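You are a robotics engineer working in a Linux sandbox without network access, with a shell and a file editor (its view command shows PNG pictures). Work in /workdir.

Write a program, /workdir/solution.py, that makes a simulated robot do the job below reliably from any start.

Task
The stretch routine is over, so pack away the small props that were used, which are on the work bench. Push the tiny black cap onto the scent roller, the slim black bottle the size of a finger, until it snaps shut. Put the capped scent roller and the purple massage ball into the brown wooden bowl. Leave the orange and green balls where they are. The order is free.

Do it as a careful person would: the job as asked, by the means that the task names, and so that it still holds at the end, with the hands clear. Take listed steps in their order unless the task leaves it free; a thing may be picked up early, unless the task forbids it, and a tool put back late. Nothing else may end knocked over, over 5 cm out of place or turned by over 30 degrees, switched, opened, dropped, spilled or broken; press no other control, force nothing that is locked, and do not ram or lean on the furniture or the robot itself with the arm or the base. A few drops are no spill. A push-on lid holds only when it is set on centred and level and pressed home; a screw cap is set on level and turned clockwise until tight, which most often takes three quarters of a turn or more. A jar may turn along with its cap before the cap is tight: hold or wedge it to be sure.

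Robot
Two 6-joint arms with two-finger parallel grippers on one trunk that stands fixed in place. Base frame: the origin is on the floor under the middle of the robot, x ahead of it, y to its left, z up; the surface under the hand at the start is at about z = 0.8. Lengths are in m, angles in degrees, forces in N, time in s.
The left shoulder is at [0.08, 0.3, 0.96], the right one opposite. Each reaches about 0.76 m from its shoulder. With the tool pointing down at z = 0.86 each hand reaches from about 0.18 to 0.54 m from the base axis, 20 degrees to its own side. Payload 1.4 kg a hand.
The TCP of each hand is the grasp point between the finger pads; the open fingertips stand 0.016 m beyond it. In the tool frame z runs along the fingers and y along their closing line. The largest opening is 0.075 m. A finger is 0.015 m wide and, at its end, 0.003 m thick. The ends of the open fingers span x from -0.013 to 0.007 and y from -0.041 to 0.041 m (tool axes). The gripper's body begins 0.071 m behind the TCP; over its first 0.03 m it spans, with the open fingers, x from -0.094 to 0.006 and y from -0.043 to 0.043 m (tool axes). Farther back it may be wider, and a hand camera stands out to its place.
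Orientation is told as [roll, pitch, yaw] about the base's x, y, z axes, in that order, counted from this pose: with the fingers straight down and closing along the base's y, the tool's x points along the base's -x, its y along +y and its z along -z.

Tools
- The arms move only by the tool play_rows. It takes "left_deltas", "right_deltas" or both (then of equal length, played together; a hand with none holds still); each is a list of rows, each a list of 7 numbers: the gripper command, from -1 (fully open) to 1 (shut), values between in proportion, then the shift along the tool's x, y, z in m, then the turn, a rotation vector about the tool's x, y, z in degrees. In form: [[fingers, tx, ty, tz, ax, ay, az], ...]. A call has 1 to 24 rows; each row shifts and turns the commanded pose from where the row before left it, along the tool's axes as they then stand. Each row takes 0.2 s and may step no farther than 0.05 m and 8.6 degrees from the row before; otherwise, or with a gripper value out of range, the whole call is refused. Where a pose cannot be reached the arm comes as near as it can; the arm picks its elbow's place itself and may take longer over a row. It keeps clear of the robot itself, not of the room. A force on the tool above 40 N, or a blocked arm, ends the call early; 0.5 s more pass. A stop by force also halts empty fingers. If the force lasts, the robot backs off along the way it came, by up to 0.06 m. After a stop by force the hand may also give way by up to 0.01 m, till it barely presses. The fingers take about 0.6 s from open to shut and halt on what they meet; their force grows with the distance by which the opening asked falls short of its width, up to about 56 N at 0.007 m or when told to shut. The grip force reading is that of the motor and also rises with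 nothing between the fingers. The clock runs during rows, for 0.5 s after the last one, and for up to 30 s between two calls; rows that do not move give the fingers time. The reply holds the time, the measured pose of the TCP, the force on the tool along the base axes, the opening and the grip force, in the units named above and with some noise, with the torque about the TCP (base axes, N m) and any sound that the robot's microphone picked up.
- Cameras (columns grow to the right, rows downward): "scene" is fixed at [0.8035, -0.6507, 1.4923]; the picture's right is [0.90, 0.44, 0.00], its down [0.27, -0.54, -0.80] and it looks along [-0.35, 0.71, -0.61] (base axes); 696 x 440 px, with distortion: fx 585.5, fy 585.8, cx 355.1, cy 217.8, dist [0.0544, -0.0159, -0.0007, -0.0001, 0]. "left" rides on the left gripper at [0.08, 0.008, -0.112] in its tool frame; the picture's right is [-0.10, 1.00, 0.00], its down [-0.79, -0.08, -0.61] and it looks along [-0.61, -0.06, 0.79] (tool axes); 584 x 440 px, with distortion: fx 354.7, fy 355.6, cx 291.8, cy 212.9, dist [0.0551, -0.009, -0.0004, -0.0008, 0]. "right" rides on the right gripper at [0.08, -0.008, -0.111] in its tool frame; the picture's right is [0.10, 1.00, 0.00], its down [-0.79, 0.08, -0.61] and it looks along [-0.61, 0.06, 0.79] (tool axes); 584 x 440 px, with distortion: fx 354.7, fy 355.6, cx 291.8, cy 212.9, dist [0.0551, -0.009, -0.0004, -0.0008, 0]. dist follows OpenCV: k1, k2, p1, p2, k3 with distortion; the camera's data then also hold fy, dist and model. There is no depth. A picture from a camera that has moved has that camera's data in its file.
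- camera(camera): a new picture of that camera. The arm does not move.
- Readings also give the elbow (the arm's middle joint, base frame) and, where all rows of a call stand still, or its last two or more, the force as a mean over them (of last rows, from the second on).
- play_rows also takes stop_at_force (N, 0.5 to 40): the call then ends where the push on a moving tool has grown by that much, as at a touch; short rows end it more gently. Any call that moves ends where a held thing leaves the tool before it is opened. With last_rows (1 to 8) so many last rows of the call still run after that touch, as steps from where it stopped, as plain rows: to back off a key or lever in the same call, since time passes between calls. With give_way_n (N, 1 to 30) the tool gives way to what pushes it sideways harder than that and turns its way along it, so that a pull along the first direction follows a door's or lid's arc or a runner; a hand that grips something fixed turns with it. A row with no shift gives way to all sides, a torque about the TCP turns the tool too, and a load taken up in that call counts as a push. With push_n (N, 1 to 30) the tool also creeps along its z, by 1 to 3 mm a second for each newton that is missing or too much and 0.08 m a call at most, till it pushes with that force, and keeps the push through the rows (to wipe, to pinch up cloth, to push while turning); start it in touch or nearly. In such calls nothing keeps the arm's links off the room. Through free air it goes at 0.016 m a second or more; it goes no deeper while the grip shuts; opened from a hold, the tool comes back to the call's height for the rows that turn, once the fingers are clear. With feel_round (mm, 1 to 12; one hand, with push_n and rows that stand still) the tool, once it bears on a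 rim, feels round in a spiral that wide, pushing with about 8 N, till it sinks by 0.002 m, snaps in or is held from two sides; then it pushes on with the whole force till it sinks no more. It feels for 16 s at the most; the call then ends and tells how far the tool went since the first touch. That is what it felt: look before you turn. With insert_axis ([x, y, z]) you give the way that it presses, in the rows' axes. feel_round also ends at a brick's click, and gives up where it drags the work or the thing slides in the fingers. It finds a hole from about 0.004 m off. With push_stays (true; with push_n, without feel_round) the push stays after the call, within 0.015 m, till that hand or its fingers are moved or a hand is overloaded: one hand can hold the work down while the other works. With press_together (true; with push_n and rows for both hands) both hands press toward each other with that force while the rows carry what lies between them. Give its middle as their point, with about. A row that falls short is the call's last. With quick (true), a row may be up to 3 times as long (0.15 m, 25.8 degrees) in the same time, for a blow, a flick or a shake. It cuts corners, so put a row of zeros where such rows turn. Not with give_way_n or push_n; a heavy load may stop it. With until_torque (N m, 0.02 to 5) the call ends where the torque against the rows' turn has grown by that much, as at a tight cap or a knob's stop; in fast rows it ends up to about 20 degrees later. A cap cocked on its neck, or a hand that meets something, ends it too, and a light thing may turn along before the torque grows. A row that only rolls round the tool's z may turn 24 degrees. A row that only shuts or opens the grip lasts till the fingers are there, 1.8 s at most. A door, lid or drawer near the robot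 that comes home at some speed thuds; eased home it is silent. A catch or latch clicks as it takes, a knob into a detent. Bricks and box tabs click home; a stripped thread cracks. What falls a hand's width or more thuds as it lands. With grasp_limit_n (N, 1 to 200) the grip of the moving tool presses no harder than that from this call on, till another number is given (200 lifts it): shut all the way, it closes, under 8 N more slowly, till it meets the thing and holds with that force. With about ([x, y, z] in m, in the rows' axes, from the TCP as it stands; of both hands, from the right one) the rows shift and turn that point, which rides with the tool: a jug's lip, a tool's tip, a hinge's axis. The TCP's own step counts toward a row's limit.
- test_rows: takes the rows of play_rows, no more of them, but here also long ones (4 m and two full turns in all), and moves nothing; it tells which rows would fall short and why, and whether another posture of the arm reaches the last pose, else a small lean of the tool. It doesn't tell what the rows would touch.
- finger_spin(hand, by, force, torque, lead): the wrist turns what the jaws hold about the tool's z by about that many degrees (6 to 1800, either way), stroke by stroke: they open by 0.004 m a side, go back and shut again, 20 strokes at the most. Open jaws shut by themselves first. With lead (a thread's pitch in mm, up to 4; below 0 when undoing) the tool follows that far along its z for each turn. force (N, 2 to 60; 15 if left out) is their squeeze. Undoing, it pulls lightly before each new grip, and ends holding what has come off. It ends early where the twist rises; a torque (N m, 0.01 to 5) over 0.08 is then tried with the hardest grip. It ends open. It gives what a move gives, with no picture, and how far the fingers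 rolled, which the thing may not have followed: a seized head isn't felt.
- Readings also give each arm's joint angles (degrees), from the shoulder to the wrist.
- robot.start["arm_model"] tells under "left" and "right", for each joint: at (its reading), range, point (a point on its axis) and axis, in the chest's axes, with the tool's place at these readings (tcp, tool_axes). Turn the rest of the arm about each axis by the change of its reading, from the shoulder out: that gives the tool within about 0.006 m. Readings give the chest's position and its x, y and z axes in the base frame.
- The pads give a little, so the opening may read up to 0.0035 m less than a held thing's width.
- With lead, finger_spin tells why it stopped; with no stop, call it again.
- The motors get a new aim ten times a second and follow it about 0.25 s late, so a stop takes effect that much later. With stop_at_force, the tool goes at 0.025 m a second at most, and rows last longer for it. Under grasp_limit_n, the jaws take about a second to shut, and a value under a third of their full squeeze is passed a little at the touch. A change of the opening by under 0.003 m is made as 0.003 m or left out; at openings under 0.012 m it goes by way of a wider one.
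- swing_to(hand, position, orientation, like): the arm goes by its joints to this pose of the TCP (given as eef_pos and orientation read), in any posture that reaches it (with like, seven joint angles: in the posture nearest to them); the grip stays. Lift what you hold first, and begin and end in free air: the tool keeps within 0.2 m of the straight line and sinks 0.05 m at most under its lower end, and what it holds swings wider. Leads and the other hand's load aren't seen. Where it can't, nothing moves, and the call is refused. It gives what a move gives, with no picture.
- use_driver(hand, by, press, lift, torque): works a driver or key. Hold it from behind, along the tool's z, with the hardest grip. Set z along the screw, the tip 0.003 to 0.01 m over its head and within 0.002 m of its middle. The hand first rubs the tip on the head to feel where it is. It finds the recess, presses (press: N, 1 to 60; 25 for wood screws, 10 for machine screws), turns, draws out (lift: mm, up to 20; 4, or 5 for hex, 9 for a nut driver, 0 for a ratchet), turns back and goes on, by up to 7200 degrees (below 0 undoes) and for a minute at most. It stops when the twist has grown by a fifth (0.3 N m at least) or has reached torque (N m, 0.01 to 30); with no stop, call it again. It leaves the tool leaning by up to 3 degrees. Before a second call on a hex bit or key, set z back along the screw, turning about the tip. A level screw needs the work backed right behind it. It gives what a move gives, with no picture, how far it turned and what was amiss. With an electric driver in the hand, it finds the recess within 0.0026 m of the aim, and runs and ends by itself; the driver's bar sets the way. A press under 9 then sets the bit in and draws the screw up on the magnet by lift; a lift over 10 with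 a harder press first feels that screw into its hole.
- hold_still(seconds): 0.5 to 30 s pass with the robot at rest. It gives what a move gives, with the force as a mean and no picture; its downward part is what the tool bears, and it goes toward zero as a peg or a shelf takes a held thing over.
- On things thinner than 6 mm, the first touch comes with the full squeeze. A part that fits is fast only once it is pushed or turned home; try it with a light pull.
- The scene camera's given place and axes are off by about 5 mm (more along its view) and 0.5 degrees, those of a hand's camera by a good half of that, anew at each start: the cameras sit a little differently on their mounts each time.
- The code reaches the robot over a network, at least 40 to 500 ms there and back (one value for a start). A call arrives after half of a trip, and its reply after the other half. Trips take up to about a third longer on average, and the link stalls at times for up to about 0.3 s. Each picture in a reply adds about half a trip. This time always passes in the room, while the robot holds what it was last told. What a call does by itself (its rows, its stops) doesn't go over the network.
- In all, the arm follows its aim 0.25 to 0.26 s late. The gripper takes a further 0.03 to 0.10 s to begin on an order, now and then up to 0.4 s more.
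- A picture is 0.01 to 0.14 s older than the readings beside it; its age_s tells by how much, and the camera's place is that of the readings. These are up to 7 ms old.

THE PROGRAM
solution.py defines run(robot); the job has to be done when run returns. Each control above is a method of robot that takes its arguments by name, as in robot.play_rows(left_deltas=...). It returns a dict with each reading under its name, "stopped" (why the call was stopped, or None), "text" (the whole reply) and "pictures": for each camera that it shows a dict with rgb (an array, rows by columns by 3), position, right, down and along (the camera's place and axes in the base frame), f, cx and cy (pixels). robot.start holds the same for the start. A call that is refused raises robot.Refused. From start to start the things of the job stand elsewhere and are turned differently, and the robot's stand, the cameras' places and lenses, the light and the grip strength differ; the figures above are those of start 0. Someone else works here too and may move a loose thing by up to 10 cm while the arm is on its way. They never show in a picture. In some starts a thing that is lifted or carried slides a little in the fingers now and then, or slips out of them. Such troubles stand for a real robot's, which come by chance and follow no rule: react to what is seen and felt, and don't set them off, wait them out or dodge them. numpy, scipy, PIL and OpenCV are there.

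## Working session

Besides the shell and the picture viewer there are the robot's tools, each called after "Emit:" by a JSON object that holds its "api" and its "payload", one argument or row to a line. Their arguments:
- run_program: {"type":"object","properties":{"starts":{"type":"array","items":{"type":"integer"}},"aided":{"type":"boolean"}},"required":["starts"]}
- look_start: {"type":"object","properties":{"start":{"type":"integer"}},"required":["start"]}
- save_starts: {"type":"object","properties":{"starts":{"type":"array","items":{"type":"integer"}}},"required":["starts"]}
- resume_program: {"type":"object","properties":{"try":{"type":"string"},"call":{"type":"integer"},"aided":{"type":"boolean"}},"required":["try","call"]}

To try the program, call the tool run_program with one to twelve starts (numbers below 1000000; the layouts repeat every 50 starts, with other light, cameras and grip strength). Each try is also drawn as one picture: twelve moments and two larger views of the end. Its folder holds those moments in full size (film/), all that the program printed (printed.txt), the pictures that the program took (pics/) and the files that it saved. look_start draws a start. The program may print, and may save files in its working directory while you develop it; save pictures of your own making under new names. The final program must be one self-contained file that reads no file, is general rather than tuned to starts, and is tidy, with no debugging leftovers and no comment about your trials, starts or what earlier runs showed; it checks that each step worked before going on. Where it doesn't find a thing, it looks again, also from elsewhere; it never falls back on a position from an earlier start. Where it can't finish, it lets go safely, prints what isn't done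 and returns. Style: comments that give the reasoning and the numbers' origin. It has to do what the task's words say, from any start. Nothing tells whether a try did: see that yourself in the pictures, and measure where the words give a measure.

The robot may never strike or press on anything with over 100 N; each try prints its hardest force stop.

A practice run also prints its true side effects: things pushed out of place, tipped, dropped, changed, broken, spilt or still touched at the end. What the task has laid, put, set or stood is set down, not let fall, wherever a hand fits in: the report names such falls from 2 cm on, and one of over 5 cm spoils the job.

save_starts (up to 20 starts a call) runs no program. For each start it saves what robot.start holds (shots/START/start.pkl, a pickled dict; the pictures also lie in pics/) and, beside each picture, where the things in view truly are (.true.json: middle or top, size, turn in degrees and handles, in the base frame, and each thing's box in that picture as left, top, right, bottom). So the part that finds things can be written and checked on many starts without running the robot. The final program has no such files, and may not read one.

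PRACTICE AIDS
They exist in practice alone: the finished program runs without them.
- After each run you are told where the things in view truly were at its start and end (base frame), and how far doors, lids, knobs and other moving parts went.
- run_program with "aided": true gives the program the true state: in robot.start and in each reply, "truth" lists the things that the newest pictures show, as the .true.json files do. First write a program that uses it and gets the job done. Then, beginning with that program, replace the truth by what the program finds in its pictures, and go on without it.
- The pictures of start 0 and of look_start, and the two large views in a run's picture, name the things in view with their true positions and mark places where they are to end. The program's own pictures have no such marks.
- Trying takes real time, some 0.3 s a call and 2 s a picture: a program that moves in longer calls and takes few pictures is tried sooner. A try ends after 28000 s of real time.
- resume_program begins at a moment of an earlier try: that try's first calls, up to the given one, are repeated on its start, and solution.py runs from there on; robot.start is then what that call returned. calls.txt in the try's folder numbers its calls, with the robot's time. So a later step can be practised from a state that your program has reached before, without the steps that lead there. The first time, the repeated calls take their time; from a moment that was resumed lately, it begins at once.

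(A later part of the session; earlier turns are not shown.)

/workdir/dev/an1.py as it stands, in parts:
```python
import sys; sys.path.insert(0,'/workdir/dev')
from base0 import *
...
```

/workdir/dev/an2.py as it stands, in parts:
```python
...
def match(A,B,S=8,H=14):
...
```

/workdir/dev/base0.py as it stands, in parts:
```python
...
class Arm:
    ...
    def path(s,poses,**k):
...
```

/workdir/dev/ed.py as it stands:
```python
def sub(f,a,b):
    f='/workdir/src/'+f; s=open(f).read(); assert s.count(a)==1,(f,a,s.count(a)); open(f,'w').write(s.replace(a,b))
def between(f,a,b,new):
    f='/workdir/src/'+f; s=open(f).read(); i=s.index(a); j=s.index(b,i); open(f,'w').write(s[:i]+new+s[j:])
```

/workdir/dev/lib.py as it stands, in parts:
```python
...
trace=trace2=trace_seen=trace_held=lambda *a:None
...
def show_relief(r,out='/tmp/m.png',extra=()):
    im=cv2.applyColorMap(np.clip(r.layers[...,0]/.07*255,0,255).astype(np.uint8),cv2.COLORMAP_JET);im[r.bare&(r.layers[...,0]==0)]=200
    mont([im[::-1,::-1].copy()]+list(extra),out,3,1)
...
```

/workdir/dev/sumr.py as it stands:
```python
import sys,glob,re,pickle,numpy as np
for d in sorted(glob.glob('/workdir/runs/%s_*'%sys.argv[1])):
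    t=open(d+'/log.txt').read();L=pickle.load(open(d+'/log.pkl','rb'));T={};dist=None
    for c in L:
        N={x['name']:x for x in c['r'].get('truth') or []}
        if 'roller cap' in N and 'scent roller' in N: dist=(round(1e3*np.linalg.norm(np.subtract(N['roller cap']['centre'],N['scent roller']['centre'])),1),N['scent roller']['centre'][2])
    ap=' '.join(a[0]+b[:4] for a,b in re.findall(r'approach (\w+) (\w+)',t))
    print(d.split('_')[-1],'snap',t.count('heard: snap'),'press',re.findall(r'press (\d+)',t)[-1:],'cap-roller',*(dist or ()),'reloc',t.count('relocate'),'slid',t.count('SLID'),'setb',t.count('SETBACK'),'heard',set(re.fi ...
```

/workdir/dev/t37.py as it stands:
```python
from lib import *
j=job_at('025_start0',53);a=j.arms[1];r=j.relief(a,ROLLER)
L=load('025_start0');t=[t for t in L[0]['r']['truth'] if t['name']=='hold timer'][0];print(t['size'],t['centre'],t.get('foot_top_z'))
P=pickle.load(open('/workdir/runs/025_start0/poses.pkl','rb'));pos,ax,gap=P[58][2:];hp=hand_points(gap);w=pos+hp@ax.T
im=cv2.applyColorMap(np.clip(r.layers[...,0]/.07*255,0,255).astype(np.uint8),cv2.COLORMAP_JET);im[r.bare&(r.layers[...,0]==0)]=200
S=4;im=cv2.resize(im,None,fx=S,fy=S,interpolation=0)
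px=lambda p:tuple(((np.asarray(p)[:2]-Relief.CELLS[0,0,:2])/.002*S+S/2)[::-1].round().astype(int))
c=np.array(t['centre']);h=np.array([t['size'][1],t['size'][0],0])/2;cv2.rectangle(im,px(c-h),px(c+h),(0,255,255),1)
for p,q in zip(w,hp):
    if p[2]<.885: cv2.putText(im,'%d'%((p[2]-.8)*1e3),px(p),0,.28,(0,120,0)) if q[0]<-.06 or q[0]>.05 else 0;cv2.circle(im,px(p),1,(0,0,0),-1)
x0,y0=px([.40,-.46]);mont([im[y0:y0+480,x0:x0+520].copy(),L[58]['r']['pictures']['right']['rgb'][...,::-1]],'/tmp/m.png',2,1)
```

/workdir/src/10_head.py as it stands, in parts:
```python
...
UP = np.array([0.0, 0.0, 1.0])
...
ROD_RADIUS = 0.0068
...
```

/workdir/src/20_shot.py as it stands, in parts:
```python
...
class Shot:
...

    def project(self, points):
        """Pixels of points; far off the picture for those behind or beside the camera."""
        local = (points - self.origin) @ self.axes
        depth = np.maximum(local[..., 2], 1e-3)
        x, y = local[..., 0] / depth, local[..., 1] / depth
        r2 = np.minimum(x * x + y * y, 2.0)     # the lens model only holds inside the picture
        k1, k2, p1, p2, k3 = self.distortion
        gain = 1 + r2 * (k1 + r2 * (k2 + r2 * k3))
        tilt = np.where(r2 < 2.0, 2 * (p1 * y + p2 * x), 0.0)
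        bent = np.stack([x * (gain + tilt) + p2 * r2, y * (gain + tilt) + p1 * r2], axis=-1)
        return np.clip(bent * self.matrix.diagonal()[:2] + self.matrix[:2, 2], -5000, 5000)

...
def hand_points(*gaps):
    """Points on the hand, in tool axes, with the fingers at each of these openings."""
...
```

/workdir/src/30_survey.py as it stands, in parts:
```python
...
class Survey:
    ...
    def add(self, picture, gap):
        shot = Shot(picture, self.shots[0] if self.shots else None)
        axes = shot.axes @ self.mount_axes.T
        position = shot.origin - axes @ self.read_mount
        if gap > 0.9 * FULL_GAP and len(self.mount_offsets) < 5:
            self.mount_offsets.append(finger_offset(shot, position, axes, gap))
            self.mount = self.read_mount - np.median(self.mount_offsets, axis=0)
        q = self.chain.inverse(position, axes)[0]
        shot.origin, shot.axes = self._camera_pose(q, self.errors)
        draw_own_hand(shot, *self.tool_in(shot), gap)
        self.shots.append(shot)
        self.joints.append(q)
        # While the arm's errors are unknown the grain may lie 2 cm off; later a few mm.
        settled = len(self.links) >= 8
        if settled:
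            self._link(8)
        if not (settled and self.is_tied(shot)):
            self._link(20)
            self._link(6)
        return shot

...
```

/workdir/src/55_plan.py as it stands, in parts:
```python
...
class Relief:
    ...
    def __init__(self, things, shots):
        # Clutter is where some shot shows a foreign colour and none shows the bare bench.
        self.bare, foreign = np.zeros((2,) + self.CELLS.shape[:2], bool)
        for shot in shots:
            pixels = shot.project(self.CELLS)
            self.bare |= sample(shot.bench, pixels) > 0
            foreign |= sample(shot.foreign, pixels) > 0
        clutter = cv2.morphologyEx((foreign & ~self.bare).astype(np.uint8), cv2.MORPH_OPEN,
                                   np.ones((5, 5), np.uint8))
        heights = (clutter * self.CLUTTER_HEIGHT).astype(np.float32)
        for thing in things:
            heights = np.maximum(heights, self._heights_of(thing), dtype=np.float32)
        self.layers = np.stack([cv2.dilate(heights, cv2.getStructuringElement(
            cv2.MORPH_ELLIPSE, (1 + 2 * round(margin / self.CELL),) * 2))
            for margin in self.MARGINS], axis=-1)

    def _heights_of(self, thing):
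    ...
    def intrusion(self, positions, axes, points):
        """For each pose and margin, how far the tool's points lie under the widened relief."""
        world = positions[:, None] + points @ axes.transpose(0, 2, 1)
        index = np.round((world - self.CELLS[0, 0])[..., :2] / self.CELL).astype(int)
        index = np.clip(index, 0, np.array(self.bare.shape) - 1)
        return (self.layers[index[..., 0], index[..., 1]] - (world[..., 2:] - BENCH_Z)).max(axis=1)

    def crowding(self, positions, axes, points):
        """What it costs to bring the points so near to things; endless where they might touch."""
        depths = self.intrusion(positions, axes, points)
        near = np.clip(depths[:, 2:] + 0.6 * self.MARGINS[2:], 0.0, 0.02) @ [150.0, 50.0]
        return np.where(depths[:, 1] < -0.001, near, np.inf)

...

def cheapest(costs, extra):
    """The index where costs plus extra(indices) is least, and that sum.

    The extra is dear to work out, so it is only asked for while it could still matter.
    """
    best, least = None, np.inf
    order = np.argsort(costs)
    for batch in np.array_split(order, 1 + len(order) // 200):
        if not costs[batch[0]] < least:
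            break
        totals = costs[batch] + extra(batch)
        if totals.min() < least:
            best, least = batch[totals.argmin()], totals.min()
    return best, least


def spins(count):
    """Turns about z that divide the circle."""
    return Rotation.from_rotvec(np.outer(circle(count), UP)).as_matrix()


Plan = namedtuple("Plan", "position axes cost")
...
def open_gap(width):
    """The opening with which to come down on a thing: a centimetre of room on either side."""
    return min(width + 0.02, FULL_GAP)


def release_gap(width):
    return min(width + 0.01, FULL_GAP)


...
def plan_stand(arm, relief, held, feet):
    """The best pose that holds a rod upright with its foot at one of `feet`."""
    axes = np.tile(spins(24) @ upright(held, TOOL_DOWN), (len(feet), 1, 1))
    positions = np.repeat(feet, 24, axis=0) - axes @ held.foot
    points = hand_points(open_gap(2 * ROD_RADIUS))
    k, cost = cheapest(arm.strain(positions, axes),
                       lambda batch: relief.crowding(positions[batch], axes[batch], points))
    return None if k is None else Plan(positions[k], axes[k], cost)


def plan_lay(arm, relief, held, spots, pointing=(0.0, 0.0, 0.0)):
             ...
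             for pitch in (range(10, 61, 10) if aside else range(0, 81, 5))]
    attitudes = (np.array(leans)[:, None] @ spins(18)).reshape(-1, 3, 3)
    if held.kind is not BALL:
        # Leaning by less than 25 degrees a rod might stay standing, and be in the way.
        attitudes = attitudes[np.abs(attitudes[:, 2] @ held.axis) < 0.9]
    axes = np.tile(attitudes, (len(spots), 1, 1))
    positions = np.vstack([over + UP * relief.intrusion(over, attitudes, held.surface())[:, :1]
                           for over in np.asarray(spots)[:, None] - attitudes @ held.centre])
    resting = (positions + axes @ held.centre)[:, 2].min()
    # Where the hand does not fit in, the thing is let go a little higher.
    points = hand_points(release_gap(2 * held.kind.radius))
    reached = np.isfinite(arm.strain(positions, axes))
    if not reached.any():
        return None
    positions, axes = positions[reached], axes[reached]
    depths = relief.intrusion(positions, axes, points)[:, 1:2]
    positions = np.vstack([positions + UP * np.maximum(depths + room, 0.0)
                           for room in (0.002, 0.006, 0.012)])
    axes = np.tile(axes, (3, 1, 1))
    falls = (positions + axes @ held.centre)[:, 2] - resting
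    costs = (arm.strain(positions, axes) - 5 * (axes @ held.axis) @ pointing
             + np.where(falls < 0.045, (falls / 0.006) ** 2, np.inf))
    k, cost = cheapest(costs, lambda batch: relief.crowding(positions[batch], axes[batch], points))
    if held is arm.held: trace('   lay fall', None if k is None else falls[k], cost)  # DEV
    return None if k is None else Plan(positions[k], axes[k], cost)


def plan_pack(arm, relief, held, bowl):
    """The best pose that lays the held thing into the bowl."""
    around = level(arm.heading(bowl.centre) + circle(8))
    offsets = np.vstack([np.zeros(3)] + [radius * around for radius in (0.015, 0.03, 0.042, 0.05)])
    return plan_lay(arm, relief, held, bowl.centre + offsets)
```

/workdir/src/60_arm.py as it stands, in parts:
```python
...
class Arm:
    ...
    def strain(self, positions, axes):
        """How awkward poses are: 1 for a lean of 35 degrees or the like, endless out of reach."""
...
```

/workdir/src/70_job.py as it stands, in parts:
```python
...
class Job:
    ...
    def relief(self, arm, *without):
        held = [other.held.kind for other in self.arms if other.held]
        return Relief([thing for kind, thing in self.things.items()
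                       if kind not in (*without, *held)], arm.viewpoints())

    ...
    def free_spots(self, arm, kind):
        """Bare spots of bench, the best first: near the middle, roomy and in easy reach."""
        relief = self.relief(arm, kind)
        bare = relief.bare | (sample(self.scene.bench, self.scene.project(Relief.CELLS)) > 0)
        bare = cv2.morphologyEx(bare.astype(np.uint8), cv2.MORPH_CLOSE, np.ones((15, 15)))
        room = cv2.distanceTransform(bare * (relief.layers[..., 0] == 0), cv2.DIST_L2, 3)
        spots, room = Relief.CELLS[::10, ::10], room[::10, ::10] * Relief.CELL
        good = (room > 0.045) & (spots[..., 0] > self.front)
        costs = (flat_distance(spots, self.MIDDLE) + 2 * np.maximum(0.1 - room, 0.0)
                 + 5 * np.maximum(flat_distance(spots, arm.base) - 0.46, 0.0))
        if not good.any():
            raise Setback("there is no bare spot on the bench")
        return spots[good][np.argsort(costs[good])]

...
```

Emit:
{"api": "run_program", "payload": {
  "starts": [15,19,26,29,30,31,34,35,36,37,38,105],
  "aided": true
}}

```text
start 15: the program ran to its end; ended at 294 s after 125 calls; force stops 0; side effects: none; picture: runs/029_start15/film.png
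truly, at the start (base frame, m): scent roller middle [0.603, -0.257, 0.824], turned 66.0 degrees; massage ball middle [0.526, -0.083, 0.831], turned 42.0 degrees; ball bowl middle [0.544, 0.216, 0.828], turned 81.0 degrees; roller cap middle [0.45, -0.17, 0.81], turned 0.0 degrees; add key middle [0.581, -0.355, 0.859], slid to -0.0 (shut 0.0, open 0.002); hold timer middle [0.575, -0.395, 0.829], turned -90.0 degrees; strap ring middle [0.547, -0.495, 0.802], turned 0.0 degrees; yoga block middle [0.665, 0.435, 0.838], turned -9.0 degrees; stretch strap middle [0.731, -0.549, 0.819], its own corners [[0.568, -0.515, 0.802], [0.761, -0.57, 0.801], [0.761, -0.57, 0.841], [0.568, -0.475, 0.802]], 21% lying open
truly, at the end (base frame, m): scent roller middle [0.551, 0.236, 0.813], turned 1.0 degrees; massage ball middle [0.52, 0.22, 0.837], turned 72.0 degrees; ball bowl middle [0.544, 0.216, 0.828], turned 81.0 degrees; strap ring middle [0.547, -0.495, 0.802], turned 0.0 degrees; hold timer middle [0.575, -0.395, 0.829], turned -90.0 degrees; add key middle [0.581, -0.355, 0.859], slid to -0.0 (shut 0.0, open 0.002); roller cap middle [0.551, 0.207, 0.813], turned 1.0 degrees; yoga block middle [0.665, 0.435, 0.838], turned -9.0 degrees
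truly, parts that move: add key slides from 0 (shut) to 2 (open) mm: -0 at the start, -0 to -0 on the way, -0 at the end; start key slides from 0 (shut) to 2 (open) mm: -0 at the start, -0 to -0 on the way, -0 at the end; clear key slides from 0 (shut) to 2 (open) mm: -0 at the start, -0 to -0 on the way, -0 at the end; mat spray trigger turns from 0 (shut) to 20 (open) degrees: -0 at the start, -0 to -0 on the way, -0 at the end

start 19: the program ran to its end; ended at 329 s after 139 calls; force stops 0; side effects: none; picture: runs/029_start19/film.png
truly, at the start (base frame, m): scent roller middle [0.651, -0.233, 0.824], turned 36.0 degrees; massage ball middle [0.418, 0.045, 0.831], turned -76.0 degrees; ball bowl middle [0.715, 0.211, 0.828], turned -121.0 degrees; add key middle [0.581, -0.305, 0.859], slid to -0.0 (shut 0.0, open 0.002); start key middle [0.581, -0.345, 0.859], slid to -0.0 (shut 0.0, open 0.002); hold timer middle [0.575, -0.345, 0.829], turned -90.0 degrees; roller cap middle [0.45, -0.12, 0.81], turned 0.0 degrees; strap ring middle [0.547, -0.445, 0.802], turned 0.0 degrees; sponge middle [0.675, -0.325, 0.816]; yoga block middle [0.665, 0.485, 0.838], turned -9.0 degrees; mat spray trigger middle [0.76, -0.319, 0.98], turned to -0.0 degrees (shut 0.0, open 20.0); stretch strap middle [0.731, -0.499, 0.819], its own corners [[0.568, -0.465, 0.802], [0.761, -0.52, 0.801], [0.761, -0.52, 0.841], [0.568, -0.425, 0.802]], 21% lying open; mat spray middle [0.79, -0.315, 0.912], turned 8.0 degrees
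truly, at the end (base frame, m): scent roller middle [0.737, 0.212, 0.813], turned -88.0 degrees; massage ball middle [0.716, 0.241, 0.837], turned -4.0 degrees; ball bowl middle [0.715, 0.211, 0.828], turned -121.0 degrees; strap ring middle [0.547, -0.445, 0.802], turned 0.0 degrees; start key middle [0.581, -0.345, 0.859], slid to -0.0 (shut 0.0, open 0.002); hold timer middle [0.575, -0.345, 0.829], turned -90.0 degrees; add key middle [0.581, -0.305, 0.859], slid to -0.0 (shut 0.0, open 0.002); yoga block middle [0.665, 0.485, 0.838], turned -9.0 degrees; sponge middle [0.675, -0.325, 0.816]; right bench drawer middle [0.5, -0.697, 0.668], slid to 0.0 (shut 0.0, open 0.36)
truly, parts that move: add key slides from 0 (shut) to 2 (open) mm: -0 at the start, -0 to -0 on the way, -0 at the end; start key slides from 0 (shut) to 2 (open) mm: -0 at the start, -0 to -0 on the way, -0 at the end; mat spray trigger turns from 0 (shut) to 20 (open) degrees: -0 at the start, -0 to -0 on the way, -0 at the end; clear key slides from 0 (shut) to 2 (open) mm: -0 at the start, -0 to -0 on the way, -0 at the end; right bench drawer slides from 0 (shut) to 360 (open) mm: 0 at the start, 0 to 0 on the way, 0 at the end

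start 26: the program ran to its end; ended at 203 s after 94 calls; force stops 0; side effects: none; picture: runs/029_start26/film.png
truly, at the start (base frame, m): scent roller middle [0.368, -0.17, 0.824], turned 0.0 degrees; massage ball middle [0.457, -0.068, 0.831], turned -137.0 degrees; ball bowl middle [0.368, 0.18, 0.828], turned 0.0 degrees; roller cap middle [0.45, -0.17, 0.81], turned 0.0 degrees; hold timer middle [0.575, -0.395, 0.829], turned -90.0 degrees; strap ring middle [0.547, -0.495, 0.802], turned 0.0 degrees; yoga block middle [0.665, 0.435, 0.838], turned -9.0 degrees; stretch strap middle [0.731, -0.549, 0.819], its own corners [[0.568, -0.515, 0.802], [0.761, -0.57, 0.801], [0.761, -0.57, 0.841], [0.568, -0.475, 0.802]], 21% lying open; massage ball middle [0.748, -0.02, 0.831], turned 0.0 degrees
truly, at the end (base frame, m): scent roller middle [0.345, 0.186, 0.813], turned -133.0 degrees; massage ball middle [0.4, 0.195, 0.837], turned -74.0 degrees; ball bowl middle [0.368, 0.18, 0.828], turned 0.0 degrees; strap ring middle [0.547, -0.495, 0.802], turned 0.0 degrees; hold timer middle [0.575, -0.395, 0.829], turned -90.0 degrees; roller cap middle [0.366, 0.166, 0.813], turned -133.0 degrees; yoga block middle [0.665, 0.435, 0.838], turned -9.0 degrees; sponge middle [0.675, -0.375, 0.816]
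truly, parts that move: middle bench drawer slides from 0 (shut) to 360 (open) mm: 0 at the start, 0 to 0 on the way, 0 at the end; add key slides from 0 (shut) to 2 (open) mm: -0 at the start, -0 to -0 on the way, -0 at the end; clear key slides from 0 (shut) to 2 (open) mm: -0 at the start, -0 to -0 on the way, -0 at the end; start key slides from 0 (shut) to 2 (open) mm: -0 at the start, -0 to -0 on the way, -0 at the end

start 29: the program ran to its end; ended at 232 s after 120 calls; force stops 0; side effects: none; picture: runs/029_start29/film.png
truly, at the start (base frame, m): scent roller middle [0.625, -0.113, 0.824], turned -130.0 degrees; massage ball middle [0.485, -0.03, 0.831], turned 100.0 degrees; ball bowl middle [0.585, 0.216, 0.828], turned -24.0 degrees; add key middle [0.581, -0.305, 0.859], slid to -0.0 (shut 0.0, open 0.002); start key middle [0.581, -0.345, 0.859], slid to -0.0 (shut 0.0, open 0.002); hold timer middle [0.575, -0.345, 0.829], turned -90.0 degrees; roller cap middle [0.45, -0.12, 0.81], turned 0.0 degrees; clear key middle [0.581, -0.385, 0.859], slid to -0.0 (shut 0.0, open 0.002); strap ring middle [0.547, -0.445, 0.802], turned 0.0 degrees; sponge middle [0.675, -0.325, 0.816]; yoga block middle [0.665, 0.485, 0.838], turned -9.0 degrees; mat spray trigger middle [0.76, -0.319, 0.98], turned to -0.0 degrees (shut 0.0, open 20.0); stretch strap middle [0.731, -0.499, 0.819], its own corners [[0.568, -0.465, 0.802], [0.761, -0.52, 0.801], [0.761, -0.52, 0.841], [0.568, -0.425, 0.802]], 21% lying open; mat spray middle [0.79, -0.315, 0.912], turned 8.0 degrees
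truly, at the end (base frame, m): scent roller middle [0.612, 0.207, 0.813], turned 82.0 degrees; massage ball middle [0.546, 0.224, 0.837], turned 120.0 degrees; ball bowl middle [0.585, 0.216, 0.828], turned -24.0 degrees; strap ring middle [0.547, -0.445, 0.802], turned 0.0 degrees; clear key middle [0.581, -0.385, 0.859], slid to -0.0 (shut 0.0, open 0.002); start key middle [0.581, -0.345, 0.859], slid to -0.0 (shut 0.0, open 0.002); hold timer middle [0.575, -0.345, 0.829], turned -90.0 degrees; add key middle [0.581, -0.305, 0.859], slid to -0.0 (shut 0.0, open 0.002); yoga block middle [0.665, 0.485, 0.838], turned -9.0 degrees; roller cap middle [0.584, 0.211, 0.813], turned -98.0 degrees; sponge middle [0.675, -0.325, 0.816]; right bench drawer middle [0.5, -0.697, 0.668], slid to 0.0 (shut 0.0, open 0.36)
truly, parts that move: add key slides from 0 (shut) to 2 (open) mm: -0 at the start, -0 to -0 on the way, -0 at the end; start key slides from 0 (shut) to 2 (open) mm: -0 at the start, -0 to -0 on the way, -0 at the end; clear key slides from 0 (shut) to 2 (open) mm: -0 at the start, -0 to -0 on the way, -0 at the end; mat spray trigger turns from 0 (shut) to 20 (open) degrees: -0 at the start, -0 to -0 on the way, -0 at the end; right bench drawer slides from 0 (shut) to 360 (open) mm: 0 at the start, 0 to 0 on the way, 0 at the end

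start 30: the program ran to its end; ended at 281 s after 111 calls; force stops 0; side effects: none; picture: runs/029_start30/film.png
truly, at the start (base frame, m): scent roller middle [0.382, -0.17, 0.824], turned 0.0 degrees; massage ball middle [0.418, 0.036, 0.831], turned -97.0 degrees; ball bowl middle [0.382, 0.18, 0.828], turned 0.0 degrees; roller cap middle [0.45, -0.17, 0.81], turned 0.0 degrees; add key middle [0.581, -0.355, 0.859], slid to -0.0 (shut 0.0, open 0.002); start key middle [0.581, -0.395, 0.859], slid to -0.0 (shut 0.0, open 0.002); hold timer middle [0.575, -0.395, 0.829], turned -90.0 degrees; clear key middle [0.581, -0.435, 0.859], slid to -0.0 (shut 0.0, open 0.002); strap ring middle [0.547, -0.495, 0.802], turned 0.0 degrees; sponge middle [0.675, -0.375, 0.816]; yoga block middle [0.665, 0.435, 0.838], turned -9.0 degrees; mat spray middle [0.79, -0.365, 0.912], turned 8.0 degrees; stretch strap middle [0.731, -0.549, 0.819], its own corners [[0.568, -0.515, 0.802], [0.761, -0.57, 0.801], [0.761, -0.57, 0.841], [0.568, -0.475, 0.802]], 21% lying open
truly, at the end (base frame, m): scent roller middle [0.412, 0.168, 0.813], turned 69.0 degrees; massage ball middle [0.346, 0.193, 0.837], turned -71.0 degrees; ball bowl middle [0.382, 0.18, 0.828], turned 0.0 degrees; clear key middle [0.581, -0.435, 0.859], slid to -0.0 (shut 0.0, open 0.002); strap ring middle [0.547, -0.495, 0.802], turned 0.0 degrees; start key middle [0.581, -0.395, 0.859], slid to -0.0 (shut 0.0, open 0.002); hold timer middle [0.575, -0.395, 0.829], turned -90.0 degrees; roller cap middle [0.385, 0.178, 0.813], turned 69.0 degrees; add key middle [0.581, -0.355, 0.859], slid to -0.0 (shut 0.0, open 0.002); yoga block middle [0.665, 0.435, 0.838], turned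 -9.0 degrees; sponge middle [0.675, -0.375, 0.816]
truly, parts that move: add key slides from 0 (shut) to 2 (open) mm: -0 at the start, -0 to -0 on the way, -0 at the end; start key slides from 0 (shut) to 2 (open) mm: -0 at the start, -0 to -0 on the way, -0 at the end; clear key slides from 0 (shut) to 2 (open) mm: -0 at the start, -0 to -0 on the way, -0 at the end; middle bench drawer slides from 0 (shut) to 360 (open) mm: 0 at the start, 0 to 0 on the way, 0 at the end; mat spray trigger turns from 0 (shut) to 20 (open) degrees: -0 at the start, -0 to -0 on the way, -0 at the end
Setback: the left arm stopped: stopped in row 9 (left hand): the held thing left the tool; the commanded pose is now the measured one.

start 31: the program ran to its end; ended at 223 s after 118 calls; force stops 0; side effects: none; picture: runs/029_start31/film.png
truly, at the start (base frame, m): scent roller middle [0.621, -0.22, 0.824], turned -171.0 degrees; massage ball middle [0.452, 0.086, 0.831], turned 50.0 degrees; ball bowl middle [0.659, 0.185, 0.828], turned 35.0 degrees; roller cap middle [0.45, -0.17, 0.81], turned 0.0 degrees; add key middle [0.581, -0.355, 0.859], slid to -0.0 (shut 0.0, open 0.002); start key middle [0.581, -0.395, 0.859], slid to -0.0 (shut 0.0, open 0.002); hold timer middle [0.575, -0.395, 0.829], turned -90.0 degrees; clear key middle [0.581, -0.435, 0.859], slid to -0.0 (shut 0.0, open 0.002); strap ring middle [0.547, -0.495, 0.802], turned 0.0 degrees; sponge middle [0.675, -0.375, 0.816]; yoga block middle [0.665, 0.435, 0.838], turned -9.0 degrees; mat spray trigger middle [0.76, -0.369, 0.98], turned to -0.0 degrees (shut 0.0, open 20.0); mat spray middle [0.79, -0.365, 0.912], turned 8.0 degrees; stretch strap middle [0.731, -0.549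, 0.819], its own corners [[0.568, -0.515, 0.802], [0.761, -0.57, 0.801], [0.761, -0.57, 0.841], [0.568, -0.475, 0.802]], 21% lying open
truly, at the end (base frame, m): scent roller middle [0.683, 0.178, 0.813], turned 79.0 degrees; massage ball middle [0.616, 0.186, 0.837], turned 87.0 degrees; ball bowl middle [0.659, 0.185, 0.828], turned 35.0 degrees; clear key middle [0.581, -0.435, 0.859], slid to -0.0 (shut 0.0, open 0.002); strap ring middle [0.547, -0.495, 0.802], turned 0.0 degrees; start key middle [0.581, -0.395, 0.859], slid to -0.0 (shut 0.0, open 0.002); hold timer middle [0.575, -0.395, 0.829], turned -90.0 degrees; add key middle [0.581, -0.355, 0.859], slid to -0.0 (shut 0.0, open 0.002); yoga block middle [0.665, 0.435, 0.838], turned -9.0 degrees; sponge middle [0.675, -0.375, 0.816]; roller cap middle [0.655, 0.184, 0.813], turned 78.0 degrees
truly, parts that move: add key slides from 0 (shut) to 2 (open) mm: -0 at the start, -0 to -0 on the way, -0 at the end; start key slides from 0 (shut) to 2 (open) mm: -0 at the start, -0 to -0 on the way, -0 at the end; clear key slides from 0 (shut) to 2 (open) mm: -0 at the start, -0 to -0 on the way, -0 at the end; mat spray trigger turns from 0 (shut) to 20 (open) degrees: -0 at the start, -0 to -0 on the way, -0 at the end

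start 34: the program ran to its end; ended at 250 s after 118 calls; force stops 0; side effects: none; picture: runs/029_start34/film.png
truly, at the start (base frame, m): scent roller middle [0.627, -0.03, 0.824], turned -168.0 degrees; massage ball middle [0.487, 0.038, 0.831], turned 5.0 degrees; ball bowl middle [0.561, 0.21, 0.828], turned -100.0 degrees; add key middle [0.531, -0.305, 0.859], slid to -0.0 (shut 0.0, open 0.002); start key middle [0.531, -0.345, 0.859], slid to -0.0 (shut 0.0, open 0.002); hold timer middle [0.525, -0.345, 0.829], turned -90.0 degrees; roller cap middle [0.4, -0.12, 0.81], turned 0.0 degrees; strap ring middle [0.497, -0.445, 0.802], turned 0.0 degrees; sponge middle [0.625, -0.325, 0.816]; yoga block middle [0.615, 0.485, 0.838], turned -9.0 degrees; stretch strap middle [0.681, -0.499, 0.819], its own corners [[0.518, -0.465, 0.802], [0.711, -0.52, 0.801], [0.711, -0.52, 0.841], [0.518, -0.425, 0.802]], 21% lying open
truly, at the end (base frame, m): scent roller middle [0.592, 0.199, 0.813], turned 83.0 degrees; massage ball middle [0.529, 0.216, 0.837], turned 30.0 degrees; ball bowl middle [0.561, 0.21, 0.828], turned -100.0 degrees; strap ring middle [0.497, -0.445, 0.802], turned 0.0 degrees; start key middle [0.531, -0.345, 0.859], slid to -0.0 (shut 0.0, open 0.002); hold timer middle [0.525, -0.345, 0.829], turned -90.0 degrees; add key middle [0.531, -0.305, 0.859], slid to -0.0 (shut 0.0, open 0.002); yoga block middle [0.615, 0.485, 0.838], turned -9.0 degrees; sponge middle [0.625, -0.325, 0.816]; roller cap middle [0.564, 0.203, 0.813], turned 81.0 degrees; stretch strap middle [0.681, -0.499, 0.819], its own corners [[0.518, -0.465, 0.802], [0.711, -0.52, 0.801], [0.711, -0.52, 0.841], [0.518, -0.425, 0.802]],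 21% lying open; right bench drawer middle [0.45, -0.697, 0.668], slid to 0.0 (shut 0.0, open 0.36); resistance band middle [0.626, -0.654, 0.802], its own corners [[0.497, -0.735, 0.8], [0.69, -0.695, 0.805], [0.684, -0.578, 0.803], [0.491, -0.617, 0.8]], 29% lying open
truly, parts that move: add key slides from 0 (shut) to 2 (open) mm: -0 at the start, -0 to -0 on the way, -0 at the end; start key slides from 0 (shut) to 2 (open) mm: -0 at the start, -0 to -0 on the way, -0 at the end; clear key slides from 0 (shut) to 2 (open) mm: -0 at the start, -0 to -0 on the way, -0 at the end; right bench drawer slides from 0 (shut) to 360 (open) mm: 0 at the start, 0 to 0 on the way, 0 at the end

start 35: the program ran to its end; ended at 186 s after 90 calls; force stops 0; side effects: none; picture: runs/029_start35/film.png
truly, at the start (base frame, m): scent roller middle [0.384, -0.17, 0.824], turned 0.0 degrees; massage ball middle [0.446, 0.018, 0.831], turned -15.0 degrees; ball bowl middle [0.384, 0.18, 0.828], turned 0.0 degrees; roller cap middle [0.45, -0.17, 0.81], turned 0.0 degrees; hold timer middle [0.575, -0.395, 0.829], turned -90.0 degrees; strap ring middle [0.547, -0.495, 0.802], turned 0.0 degrees; yoga block middle [0.665, 0.435, 0.838], turned -9.0 degrees; stretch strap middle [0.731, -0.549, 0.819], its own corners [[0.568, -0.515, 0.802], [0.761, -0.57, 0.801], [0.761, -0.57, 0.841], [0.568, -0.475, 0.802]], 21% lying open
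truly, at the end (base frame, m): scent roller middle [0.348, 0.159, 0.813], turned -122.0 degrees; massage ball middle [0.423, 0.196, 0.837], turned 90.0 degrees; ball bowl middle [0.384, 0.18, 0.828], turned 0.0 degrees; strap ring middle [0.547, -0.495, 0.802], turned 0.0 degrees; hold timer middle [0.575, -0.395, 0.829], turned -90.0 degrees; roller cap middle [0.372, 0.143, 0.813], turned -122.0 degrees; yoga block middle [0.665, 0.435, 0.838], turned -9.0 degrees; sponge middle [0.675, -0.375, 0.816]
truly, parts that move: add key slides from 0 (shut) to 2 (open) mm: -0 at the start, -0 to -0 on the way, -0 at the end; middle bench drawer slides from 0 (shut) to 360 (open) mm: 0 at the start, 0 to 0 on the way, 0 at the end; clear key slides from 0 (shut) to 2 (open) mm: -0 at the start, -0 to -0 on the way, -0 at the end; start key slides from 0 (shut) to 2 (open) mm: -0 at the start, -0 to -0 on the way, -0 at the end; mat spray trigger turns from 0 (shut) to 20 (open) degrees: -0 at the start, -0 to -0 on the way, -0 at the end

start 36: the program ran to its end; ended at 242 s after 121 calls; force stops 0; side effects: none; picture: runs/029_start36/film.png
truly, at the start (base frame, m): scent roller middle [0.58, -0.118, 0.824], turned -15.0 degrees; massage ball middle [0.455, -0.087, 0.831], turned -78.0 degrees; ball bowl middle [0.467, 0.18, 0.828], turned 0.0 degrees; roller cap middle [0.5, -0.17, 0.81], turned 0.0 degrees; add key middle [0.631, -0.355, 0.859], slid to -0.0 (shut 0.0, open 0.002); hold timer middle [0.625, -0.395, 0.829], turned -90.0 degrees; start key middle [0.631, -0.395, 0.859], slid to -0.0 (shut 0.0, open 0.002); clear key middle [0.631, -0.435, 0.859], slid to -0.0 (shut 0.0, open 0.002); strap ring middle [0.597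, -0.495, 0.802], turned 0.0 degrees; sponge middle [0.725, -0.375, 0.816]; yoga block middle [0.715, 0.435, 0.838], turned -9.0 degrees; mat spray trigger middle [0.81, -0.369, 0.98], turned to -0.0 degrees (shut 0.0, open 20.0)
truly, at the end (base frame, m): scent roller middle [0.458, 0.157, 0.813], turned 142.0 degrees; massage ball middle [0.442, 0.186, 0.837], turned -53.0 degrees; ball bowl middle [0.467, 0.18, 0.828], turned 0.0 degrees; roller cap middle [0.475, 0.18, 0.813], turned 142.0 degrees; strap ring middle [0.597, -0.495, 0.802], turned 0.0 degrees; clear key middle [0.631, -0.435, 0.859], slid to -0.0 (shut 0.0, open 0.002); start key middle [0.631, -0.395, 0.859], slid to -0.0 (shut 0.0, open 0.002); hold timer middle [0.625, -0.395, 0.829], turned -90.0 degrees; add key middle [0.631, -0.355, 0.859], slid to -0.0 (shut 0.0, open 0.002); yoga block middle [0.715, 0.435, 0.838], turned -9.0 degrees; sponge middle [0.725, -0.375, 0.816]
truly, parts that move: add key slides from 0 (shut) to 2 (open) mm: -0 at the start, -0 to -0 on the way, -0 at the end; start key slides from 0 (shut) to 2 (open) mm: -0 at the start, -0 to -0 on the way, -0 at the end; clear key slides from 0 (shut) to 2 (open) mm: -0 at the start, -0 to -0 on the way, -0 at the end; mat spray trigger turns from 0 (shut) to 20 (open) degrees: -0 at the start, -0 to -0 on the way, -0 at the end; middle bench drawer slides from 0 (shut) to 360 (open) mm: 0 at the start, 0 to 0 on the way, 0 at the end

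start 37: the program ran to its end; ended at 264 s after 125 calls; force stops 0; side effects: none; picture: runs/029_start37/film.png
truly, at the start (base frame, m): scent roller middle [0.55, -0.269, 0.824], turned -175.0 degrees; massage ball middle [0.374, -0.149, 0.831], turned 61.0 degrees; ball bowl middle [0.422, 0.13, 0.828], turned 0.0 degrees; roller cap middle [0.45, -0.22, 0.81], turned 0.0 degrees; hold timer middle [0.575, -0.445, 0.829], turned -90.0 degrees; clear key middle [0.581, -0.485, 0.859], slid to -0.0 (shut 0.0, open 0.002); yoga block middle [0.665, 0.385, 0.838], turned -9.0 degrees; strap ring middle [0.547, -0.545, 0.802], turned 0.0 degrees; sponge middle [0.675, -0.425, 0.816]
truly, at the end (base frame, m): scent roller middle [0.448, 0.117, 0.813], turned 64.0 degrees; massage ball middle [0.389, 0.147, 0.837], turned 94.0 degrees; ball bowl middle [0.422, 0.13, 0.828], turned 0.0 degrees; start key middle [0.581, -0.445, 0.859], slid to -0.0 (shut 0.0, open 0.002); add key middle [0.581, -0.405, 0.859], slid to -0.0 (shut 0.0, open 0.002); clear key middle [0.581, -0.485, 0.859], slid to -0.0 (shut 0.0, open 0.002); hold timer middle [0.575, -0.445, 0.829], turned -90.0 degrees; strap ring middle [0.547, -0.545, 0.802], turned 0.0 degrees; roller cap middle [0.422, 0.129, 0.813], turned -116.0 degrees; yoga block middle [0.665, 0.385, 0.838], turned -9.0 degrees; sponge middle [0.675, -0.425, 0.816]
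truly, parts that move: clear key slides from 0 (shut) to 2 (open) mm: -0 at the start, -0 to -0 on the way, -0 at the end; add key slides from 0 (shut) to 2 (open) mm: -0 at the start, -0 to -0 on the way, -0 at the end; start key slides from 0 (shut) to 2 (open) mm: -0 at the start, -0 to -0 on the way, -0 at the end; mat spray trigger turns from 0 (shut) to 20 (open) degrees: -0 at the start, -0 to -0 on the way, -0 at the end; middle bench drawer slides from 0 (shut) to 360 (open) mm: 0 at the start, 0 to 0 on the way, 0 at the end

start 38: the program did not end by itself; ended at 104 s after 66 calls; force stops 0; side effects: oil roller/cap is still touched; picture: runs/029_start38/film.png
truly, at the start (base frame, m): scent roller middle [0.542, -0.197, 0.824], turned 15.0 degrees; massage ball middle [0.465, -0.059, 0.831], turned 3.0 degrees; ball bowl middle [0.482, 0.122, 0.828], turned 120.0 degrees; add key middle [0.531, -0.355, 0.859], slid to -0.0 (shut 0.0, open 0.002); roller cap middle [0.4, -0.17, 0.81], turned 0.0 degrees; hold timer middle [0.525, -0.395, 0.829], turned -90.0 degrees; strap ring middle [0.497, -0.495, 0.802], turned 0.0 degrees; sponge middle [0.625, -0.375, 0.816]; yoga block middle [0.615, 0.435, 0.838], turned -9.0 degrees; stretch strap middle [0.681, -0.549, 0.819], its own corners [[0.518, -0.515, 0.802], [0.711, -0.57, 0.801], [0.711, -0.57, 0.841], [0.518, -0.475, 0.802]], 21% lying open
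truly, at the end (base frame, m): scent roller middle [0.491, -0.172, 0.836], turned 15.0 degrees; massage ball middle [0.465, -0.059, 0.831], turned 3.0 degrees; ball bowl middle [0.482, 0.122, 0.828], turned 120.0 degrees; roller cap middle [0.491, -0.172, 0.865], turned -15.0 degrees; hold timer middle [0.525, -0.395, 0.829], turned -90.0 degrees; sponge middle [0.625, -0.375, 0.816]; mat spray middle [0.74, -0.365, 0.912], turned 8.0 degrees; yoga block middle [0.615, 0.435, 0.838], turned -9.0 degrees; massage ball middle [0.821, -0.02, 0.831], turned 0.0 degrees
truly, parts that move: add key slides from 0 (shut) to 2 (open) mm: -0 at the start, -0 to -0 on the way, -0 at the end

start 105: the program ran to its end; ended at 282 s after 155 calls; force stops 0; side effects: none; picture: runs/029_start105/film.png
truly, at the start (base frame, m): scent roller middle [0.743, -0.074, 0.824], turned 49.0 degrees; massage ball middle [0.489, -0.067, 0.831], turned -92.0 degrees; ball bowl middle [0.754, 0.123, 0.828], turned -90.0 degrees; roller cap middle [0.5, -0.17, 0.81], turned 0.0 degrees; add key middle [0.631, -0.355, 0.859], slid to -0.0 (shut 0.0, open 0.002); hold timer middle [0.625, -0.395, 0.829], turned -90.0 degrees; start key middle [0.631, -0.395, 0.859], slid to -0.0 (shut 0.0, open 0.002); clear key middle [0.631, -0.435, 0.859], slid to -0.0 (shut 0.0, open 0.002); strap ring middle [0.597, -0.495, 0.802], turned 0.0 degrees; sponge middle [0.725, -0.375, 0.816]; yoga block middle [0.715, 0.435, 0.838], turned -9.0 degrees; middle bench drawer middle [0.55, 0.0, 0.668], slid to 0.0 (shut 0.0, open 0.36); mat spray trigger middle [0.81, -0.369, 0.98], turned to -0.0 degrees (shut 0.0, open 20.0)
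truly, at the end (base frame, m): scent roller middle [0.799, 0.122, 0.813], turned -173.0 degrees; massage ball middle [0.738, 0.089, 0.837], turned 2.0 degrees; ball bowl middle [0.754, 0.123, 0.828], turned -90.0 degrees; strap ring middle [0.597, -0.495, 0.802], turned 0.0 degrees; clear key middle [0.631, -0.435, 0.859], slid to -0.0 (shut 0.0, open 0.002); start key middle [0.631, -0.395, 0.859], slid to -0.0 (shut 0.0, open 0.002); hold timer middle [0.625, -0.395, 0.829], turned -90.0 degrees; add key middle [0.631, -0.355, 0.859], slid to -0.0 (shut 0.0, open 0.002); yoga block middle [0.715, 0.435, 0.838], turned -9.0 degrees; sponge middle [0.725, -0.375, 0.816]
truly, parts that move: add key slides from 0 (shut) to 2 (open) mm: -0 at the start, -0 to -0 on the way, -0 at the end; start key slides from 0 (shut) to 2 (open) mm: -0 at the start, -0 to -0 on the way, -0 at the end; clear key slides from 0 (shut) to 2 (open) mm: -0 at the start, -0 to -0 on the way, -0 at the end; middle bench drawer slides from 0 (shut) to 360 (open) mm: 0 at the start, 0 to 0 on the way, 0 at the end; mat spray trigger turns from 0 (shut) to 20 (open) degrees: -0 at the start, -0 to -0 on the way, -0 at the end
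```

```bash
cd /workdir; ls -la --time-style=full-iso runs/029_start38 runs/029_start38/pics | sed -n '1,12p;$p'; cat runs/029_start38/printed.txt; tail -3 runs/029_start38/calls.txt | cut -c1-200; tail -4 runs/029_start38/log.txt | cut -c1-200; mv runs/029_start38 runs/x29_start38; python3 dev/sumr.py 029; grep -h -A1 'lifted' runs/029*/log.txt | cut -c1-20 | tr '\n' ' ' | head -c 300; free -m
```

```text
runs/029_start38:
total 1808
drwxr-xr-x  4 agent agent    4096 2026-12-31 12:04:56.498901812 +0000 .
drwxr-xr-x 85 agent agent    4096 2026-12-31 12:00:56.906891706 +0000 ..
-rw-r--r--  1 agent agent    1239 1970-01-01 00:00:00.000000000 +0000 calls.txt
drwxr-xr-x  2 agent agent    4096 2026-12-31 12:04:55.906901787 +0000 film
-rw-r--r--  1 agent agent 1727771 1970-01-01 00:00:00.000000000 +0000 film.png
-rw-r--r--  1 agent agent    6680 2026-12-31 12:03:52.438899110 +0000 log.txt
drwxr-xr-x  2 agent agent    4096 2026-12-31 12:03:50.773691767 +0000 pics
-rw-r--r--  1 agent agent       0 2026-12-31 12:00:56.454891687 +0000 printed.txt
-rw-r--r--  1 agent agent   91017 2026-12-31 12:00:56.044562911 +0000 solution.py

-rw-r--r-- 1 agent agent 344905 1970-01-01 00:00:00.000000000 +0000 083_right.png
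64 100.7 s camera
65 103.6 s play_rows
66 103.8 s camera
[64 101s]   HELD true-est [ 0.6 -0.8 -0. ] tilt 0 0 z [0.842, 0.863] gap 0.0125 tied True
[64 101s]   seen purple[464. -57.] e[-1.  2.]; scent[ 492. -171.] e[-0.  1.];
[65 104s]    moved [-0.9 -0.1 -2.2] q [17. 42. 71. 56. 92.  1.] F -3.2
[66 104s]   lifted 1.0 0.6231884057971014 ('er cap', [0.491, -0.172, 0.865], 0, [0.854, 0.875]) ('roller', [0.491, -0.172, 0.836], 0, [0.812, 0.86])
start105 snap 1 press ['24'] cap-roller 28.2 0.813 reloc 1 slid 0 setb 0 heard set() falls [25, 30, 18, 21] | rscen rcap rscen lcapp lcapp lcapp lbowl lbowl lpurp lbowl lbowl
start15 snap 1 press ['24'] cap-roller 29.0 0.813 reloc 1 slid 0 setb 0 heard set() falls [11, 4] | rscen rcap rscen lcapp lbowl lpurp lbowl
start19 snap 1 press ['24'] cap-roller 29.0 0.813 reloc 1 slid 0 setb 0 heard set() falls [5, 3, 4, 7] | rscen rcap rscen lcapp lcapp lcapp lcapp lbowl lbowl lpurp lbowl lbowl
start26 snap 1 press ['16'] cap-roller 29.0 0.813 reloc 0 slid 1 setb 0 heard set() falls [10, 3] | rcap rscen lcapp lbowl lpurp lbowl
start29 snap 1 press ['24'] cap-roller 28.3 0.813 reloc 1 slid 0 setb 0 heard set() falls [5, 3] | rscen rcap rscen lcapp lbowl lpurp lbowl
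start30 snap 1 press ['24'] cap-roller 28.8 0.813 reloc 0 slid 0 setb 1 heard set() falls [10, 5, 1] | rcap rscen lcapp lbowl lcapp lbowl lpurp lbowl
start31 snap 1 press ['24'] cap-roller 28.6 0.813 reloc 1 slid 0 setb 0 heard set() falls [5, 5] | rscen rcap rscen lcapp lbowl lpurp lbowl
start34 snap 1 press ['20'] cap-roller 28.3 0.813 reloc 1 slid 0 setb 0 heard set() falls [5, 2] | rscen rcap rscen lcapp lbowl lpurp lbowl
start35 snap 1 press ['16'] cap-roller 28.8 0.813 reloc 0 slid 0 setb 0 heard set() falls [10, 5] | rcap rscen lcapp lbowl lpurp lbowl
start36 snap 1 press ['24'] cap-roller 28.6 0.813 reloc 1 slid 0 setb 0 heard set() falls [10, 1] | rscen rcap rscen lcapp lbowl lpurp lbowl
start37 snap 1 press ['16'] cap-roller 28.6 0.813 reloc 1 slid 1 setb 0 heard set() falls [8, 2] | rscen rcap rscen lcapp lbowl lpurp lbowl
[66 103s]   lifted 0 [66 103s] handover [ -- [68 129s]   lifted 0 [68 129s] handover [ -- [62 120s]   lifted 0 [62 120s] handover [ -- [37 59s]   lifted 1. [37 59s] handover [  -- [62 93s]   lifted 0. [62 93s] handover [  -- [35 60s]   lifted 1. [35 60s] handover [  -- [62 92s]   lifted 0. [62 92s]                total        used        free      shared  buff/cache   available
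Mem:            3984         406        3141          13         662        3578
Swap:              0           0           0
```

```bash
cd /workdir; ls runs/x29_start38; for d in runs/029_* runs/028_*; do python3 - $d <<'E'
import sys,re
t=[float(l.split()[1]) for l in open(sys.argv[1]+'/calls.txt') if re.match(r'\d+ [\d.]+ s',l)]
s=open(sys.argv[1]+'/log.txt').read();k=int(re.findall(r'\[(\d+) \d+s\] handover',s+'[1 1s] handover')[0])
print(sys.argv[1][-7:],'%.0f'%(t[k]-t[k-1]),end='; ')
E
done; echo; ls -l --time-style=full-iso runs/029_start3[67]/{log.txt,log.pkl} -d runs/029_start3[67]/film | cut -c25-; dmesg 2>/dev/null | tail -5; cat /sys/fs/cgroup/memory.events /sys/fs/cgroup/memory.peak /sys/fs/cgroup/memory.max 2>/dev/null; ls -l --time-style=full-iso runs/029_*/solution.py | cut -c42-52 | tr '\n' ' '
```

```text
calls.txt
film
film.png
log.txt
pics
printed.txt
solution.py
tart105 8; start15 29; start19 21; start26 29; start29 17; start30 26; start31 16; start34 27; start35 28; start36 11; start37 32; start21 3; start22 16; start25 29; start28 31; 
     4096 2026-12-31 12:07:04.378907206 +0000 runs/029_start36/film
 34555797 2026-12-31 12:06:54.114906773 +0000 runs/029_start36/log.pkl
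    11606 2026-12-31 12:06:54.098906772 +0000 runs/029_start36/log.txt
     4096 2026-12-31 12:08:34.662911014 +0000 runs/029_start37/film
 36764915 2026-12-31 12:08:24.230910574 +0000 runs/029_start37/log.pkl
    12239 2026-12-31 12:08:24.211593185 +0000 runs/029_start37/log.txt
 12:00:31.6  12:00:56.7  12:00:55.4  12:00:33.7  12:00:10.7  12:00:31.8  12:00:56.9  12:00:10.5  12:00:11.1  12:00:13.2  12:00:32.2 
```

```bash
cd /workdir/dev; cat > /tmp/e.py <<'E'
import sys;sys.path.insert(0,'/workdir/dev')
from ed import *
sub('55_plan.py','''        self.layers = np.stack([cv2.dilate(heights, cv2.getStructuringElement(
            cv2.MORPH_ELLIPSE, (1 + 2 * round(margin / self.CELL),) * 2))
            for margin in self.MARGINS], axis=-1)
''','''        self.layers = [cv2.dilate(heights, cv2.getStructuringElement(
            cv2.MORPH_ELLIPSE, (1 + 2 * round(margin / self.CELL),) * 2))
            for margin in self.MARGINS]
''')
between('55_plan.py','        world = positions[:, None]','    def crowding','''        origins = (positions - self.CELLS[0, 0])[..., None]
        x, y, z = np.float32(origins + axes @ np.swapaxes(points, -1, -2)).transpose(1, 0, 2)
        cells = cv2.convertMaps(y / self.CELL, x / self.CELL, cv2.CV_16SC2, nninterpolation=True)[0]
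        return np.stack([(cv2.remap(layer, cells, None, cv2.INTER_NEAREST) - z).max(axis=1)
                         for layer in self.layers], axis=1)

''')
sub('70_job.py','relief.layers[..., 0]','relief.layers[0]')
between('55_plan.py','def cheapest','def spins','''def cheapest(rough, exact):
    """The index for which exact(indices) is least, and that cost.

    It is dear to work out, so it is only asked for where the lower, rough cost leaves a chance.
    """
    best, least = None, np.inf
    order = np.argsort(rough)
    for batch in np.array_split(order, 1 + len(order) // 200):
        if not rough[batch[0]] < least:
            break
        costs = exact(batch)
        if costs.min() < least:
            best, least = batch[costs.argmin()], costs.min()
    return best, least


''')
sub('55_plan.py','''    points = hand_points(open_gap(2 * ROD_RADIUS))
    k, cost = cheapest(arm.strain(positions, axes),
                       lambda batch: relief.crowding(positions[batch], axes[batch], points))
''','''    points, strain = hand_points(open_gap(2 * ROD_RADIUS)), arm.strain(positions, axes)
    k, cost = cheapest(strain, lambda batch: (
        strain[batch] + relief.crowding(positions[batch], axes[batch], points)))
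''')
between('55_plan.py','    resting = (positions','def plan_pack','''    falls = (positions + axes @ held.centre)[:, 2]
    falls -= falls.min()
    costs = arm.strain(positions, axes) - 5 * (axes @ held.axis) @ pointing
    points = hand_points(release_gap(2 * held.kind.radius))

    def fall_cost(falls):
        # A fall of over 5 cm would spoil the job.
        return np.where(falls < 0.045, (falls / 0.006) ** 2, np.inf)

    def lifted(batch):
        """Where the hand does not fit in, it lets go higher: three such lifts and their costs."""
        depths = relief.intrusion(positions[batch], axes[batch], points)[:, 1]
        lifts = np.maximum(np.add.outer([0.002, 0.006, 0.012], depths), 0.0)
        crowding = [relief.crowding(positions[batch] + np.outer(lift, UP), axes[batch], points)
                    for lift in lifts]
        return lifts, costs[batch] + fall_cost(falls[batch] + lifts) + crowding

    k, cost = cheapest(costs + fall_cost(falls), lambda batch: lifted(batch)[1].min(axis=0))
    if k is None:
        return None
    lifts, totals = lifted([k])
    if held is arm.held: trace('   lay fall', falls[k] + lifts[totals.argmin(), 0], cost)  # DEV
    return Plan(positions[k] + UP * lifts[totals.argmin()], axes[k], cost)


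''')
sub('20_shot.py','''    def project(self, points):''','''    def shrink(self):
        """Free the memory of all that is only needed to find things in a new shot."""
        del self.value, self.red, self.yellow, self.brown, self.purple, self.own_hand

    def project(self, points):''')
sub('30_survey.py','''        self.shots.append(shot)
''','''        if self.shots:
            self.shots[-1].shrink()
        self.shots.append(shot)
''')
E
python3 /tmp/e.py; sed -i 's/layers\[\.\.\.,0\]/layers[0]/g' lib.py t37.py; python3 t41.py 029_start37
```

```text
base 88
log 120
0 ROUND peak 167 now 149
9 approach peak 209 now 175
calls 125 126 peak 227 now 193
run 1 38.8; attempt 5 38.0; work_on 4 37.9; cap_roller 2 23.8; look 43 21.0; _take_in 46 19.5; add 46 19.5; look 44 19.4; _link 71 17.8; pack 2 14.0; pick 4 11.2; approach 5 10.4; match_grain 147 9.5; plan_grasp 34 9.4; cost 1810 8.2; _adjust 71 8.1; locate 11 7.6; in_view 11 7.6; view 11 7.6; plan_pack 71 7.5; plan_lay 71 7.5; handover_spot 1 6.1; <genexpr> 2 6.1; forward 33538 5.2; match_patch 8968 4.8; tool_pose 14721 4.8; seat_cap 1 4.8; _camera_pose 14194 4.7; relocate 1 4.6; notice 40 4.5; project 25851 4.4; __init__ 107 4.2; intrusion 4779 4.2; <genexpr> 402 4.1; __init__ 268 4.0; planner 4 3.9; set_down 2 3.9; find_rods 40 3.6; off 7 3.5; relief 38 3.3; rods_on_blobs 434 3.2; fit_rod 503 3.1; strain 279 3.0; _frame 17186 3.0; joints_for 1116 2.9; _go 23 2.7; joints_for 1116 2.6; lay_into_bowl 2 2.6; travel 20 2.5; turn 309240 2.1; inverse 1174 1.9; outline 3465 1.5; cheapest 212 1.4; 
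```

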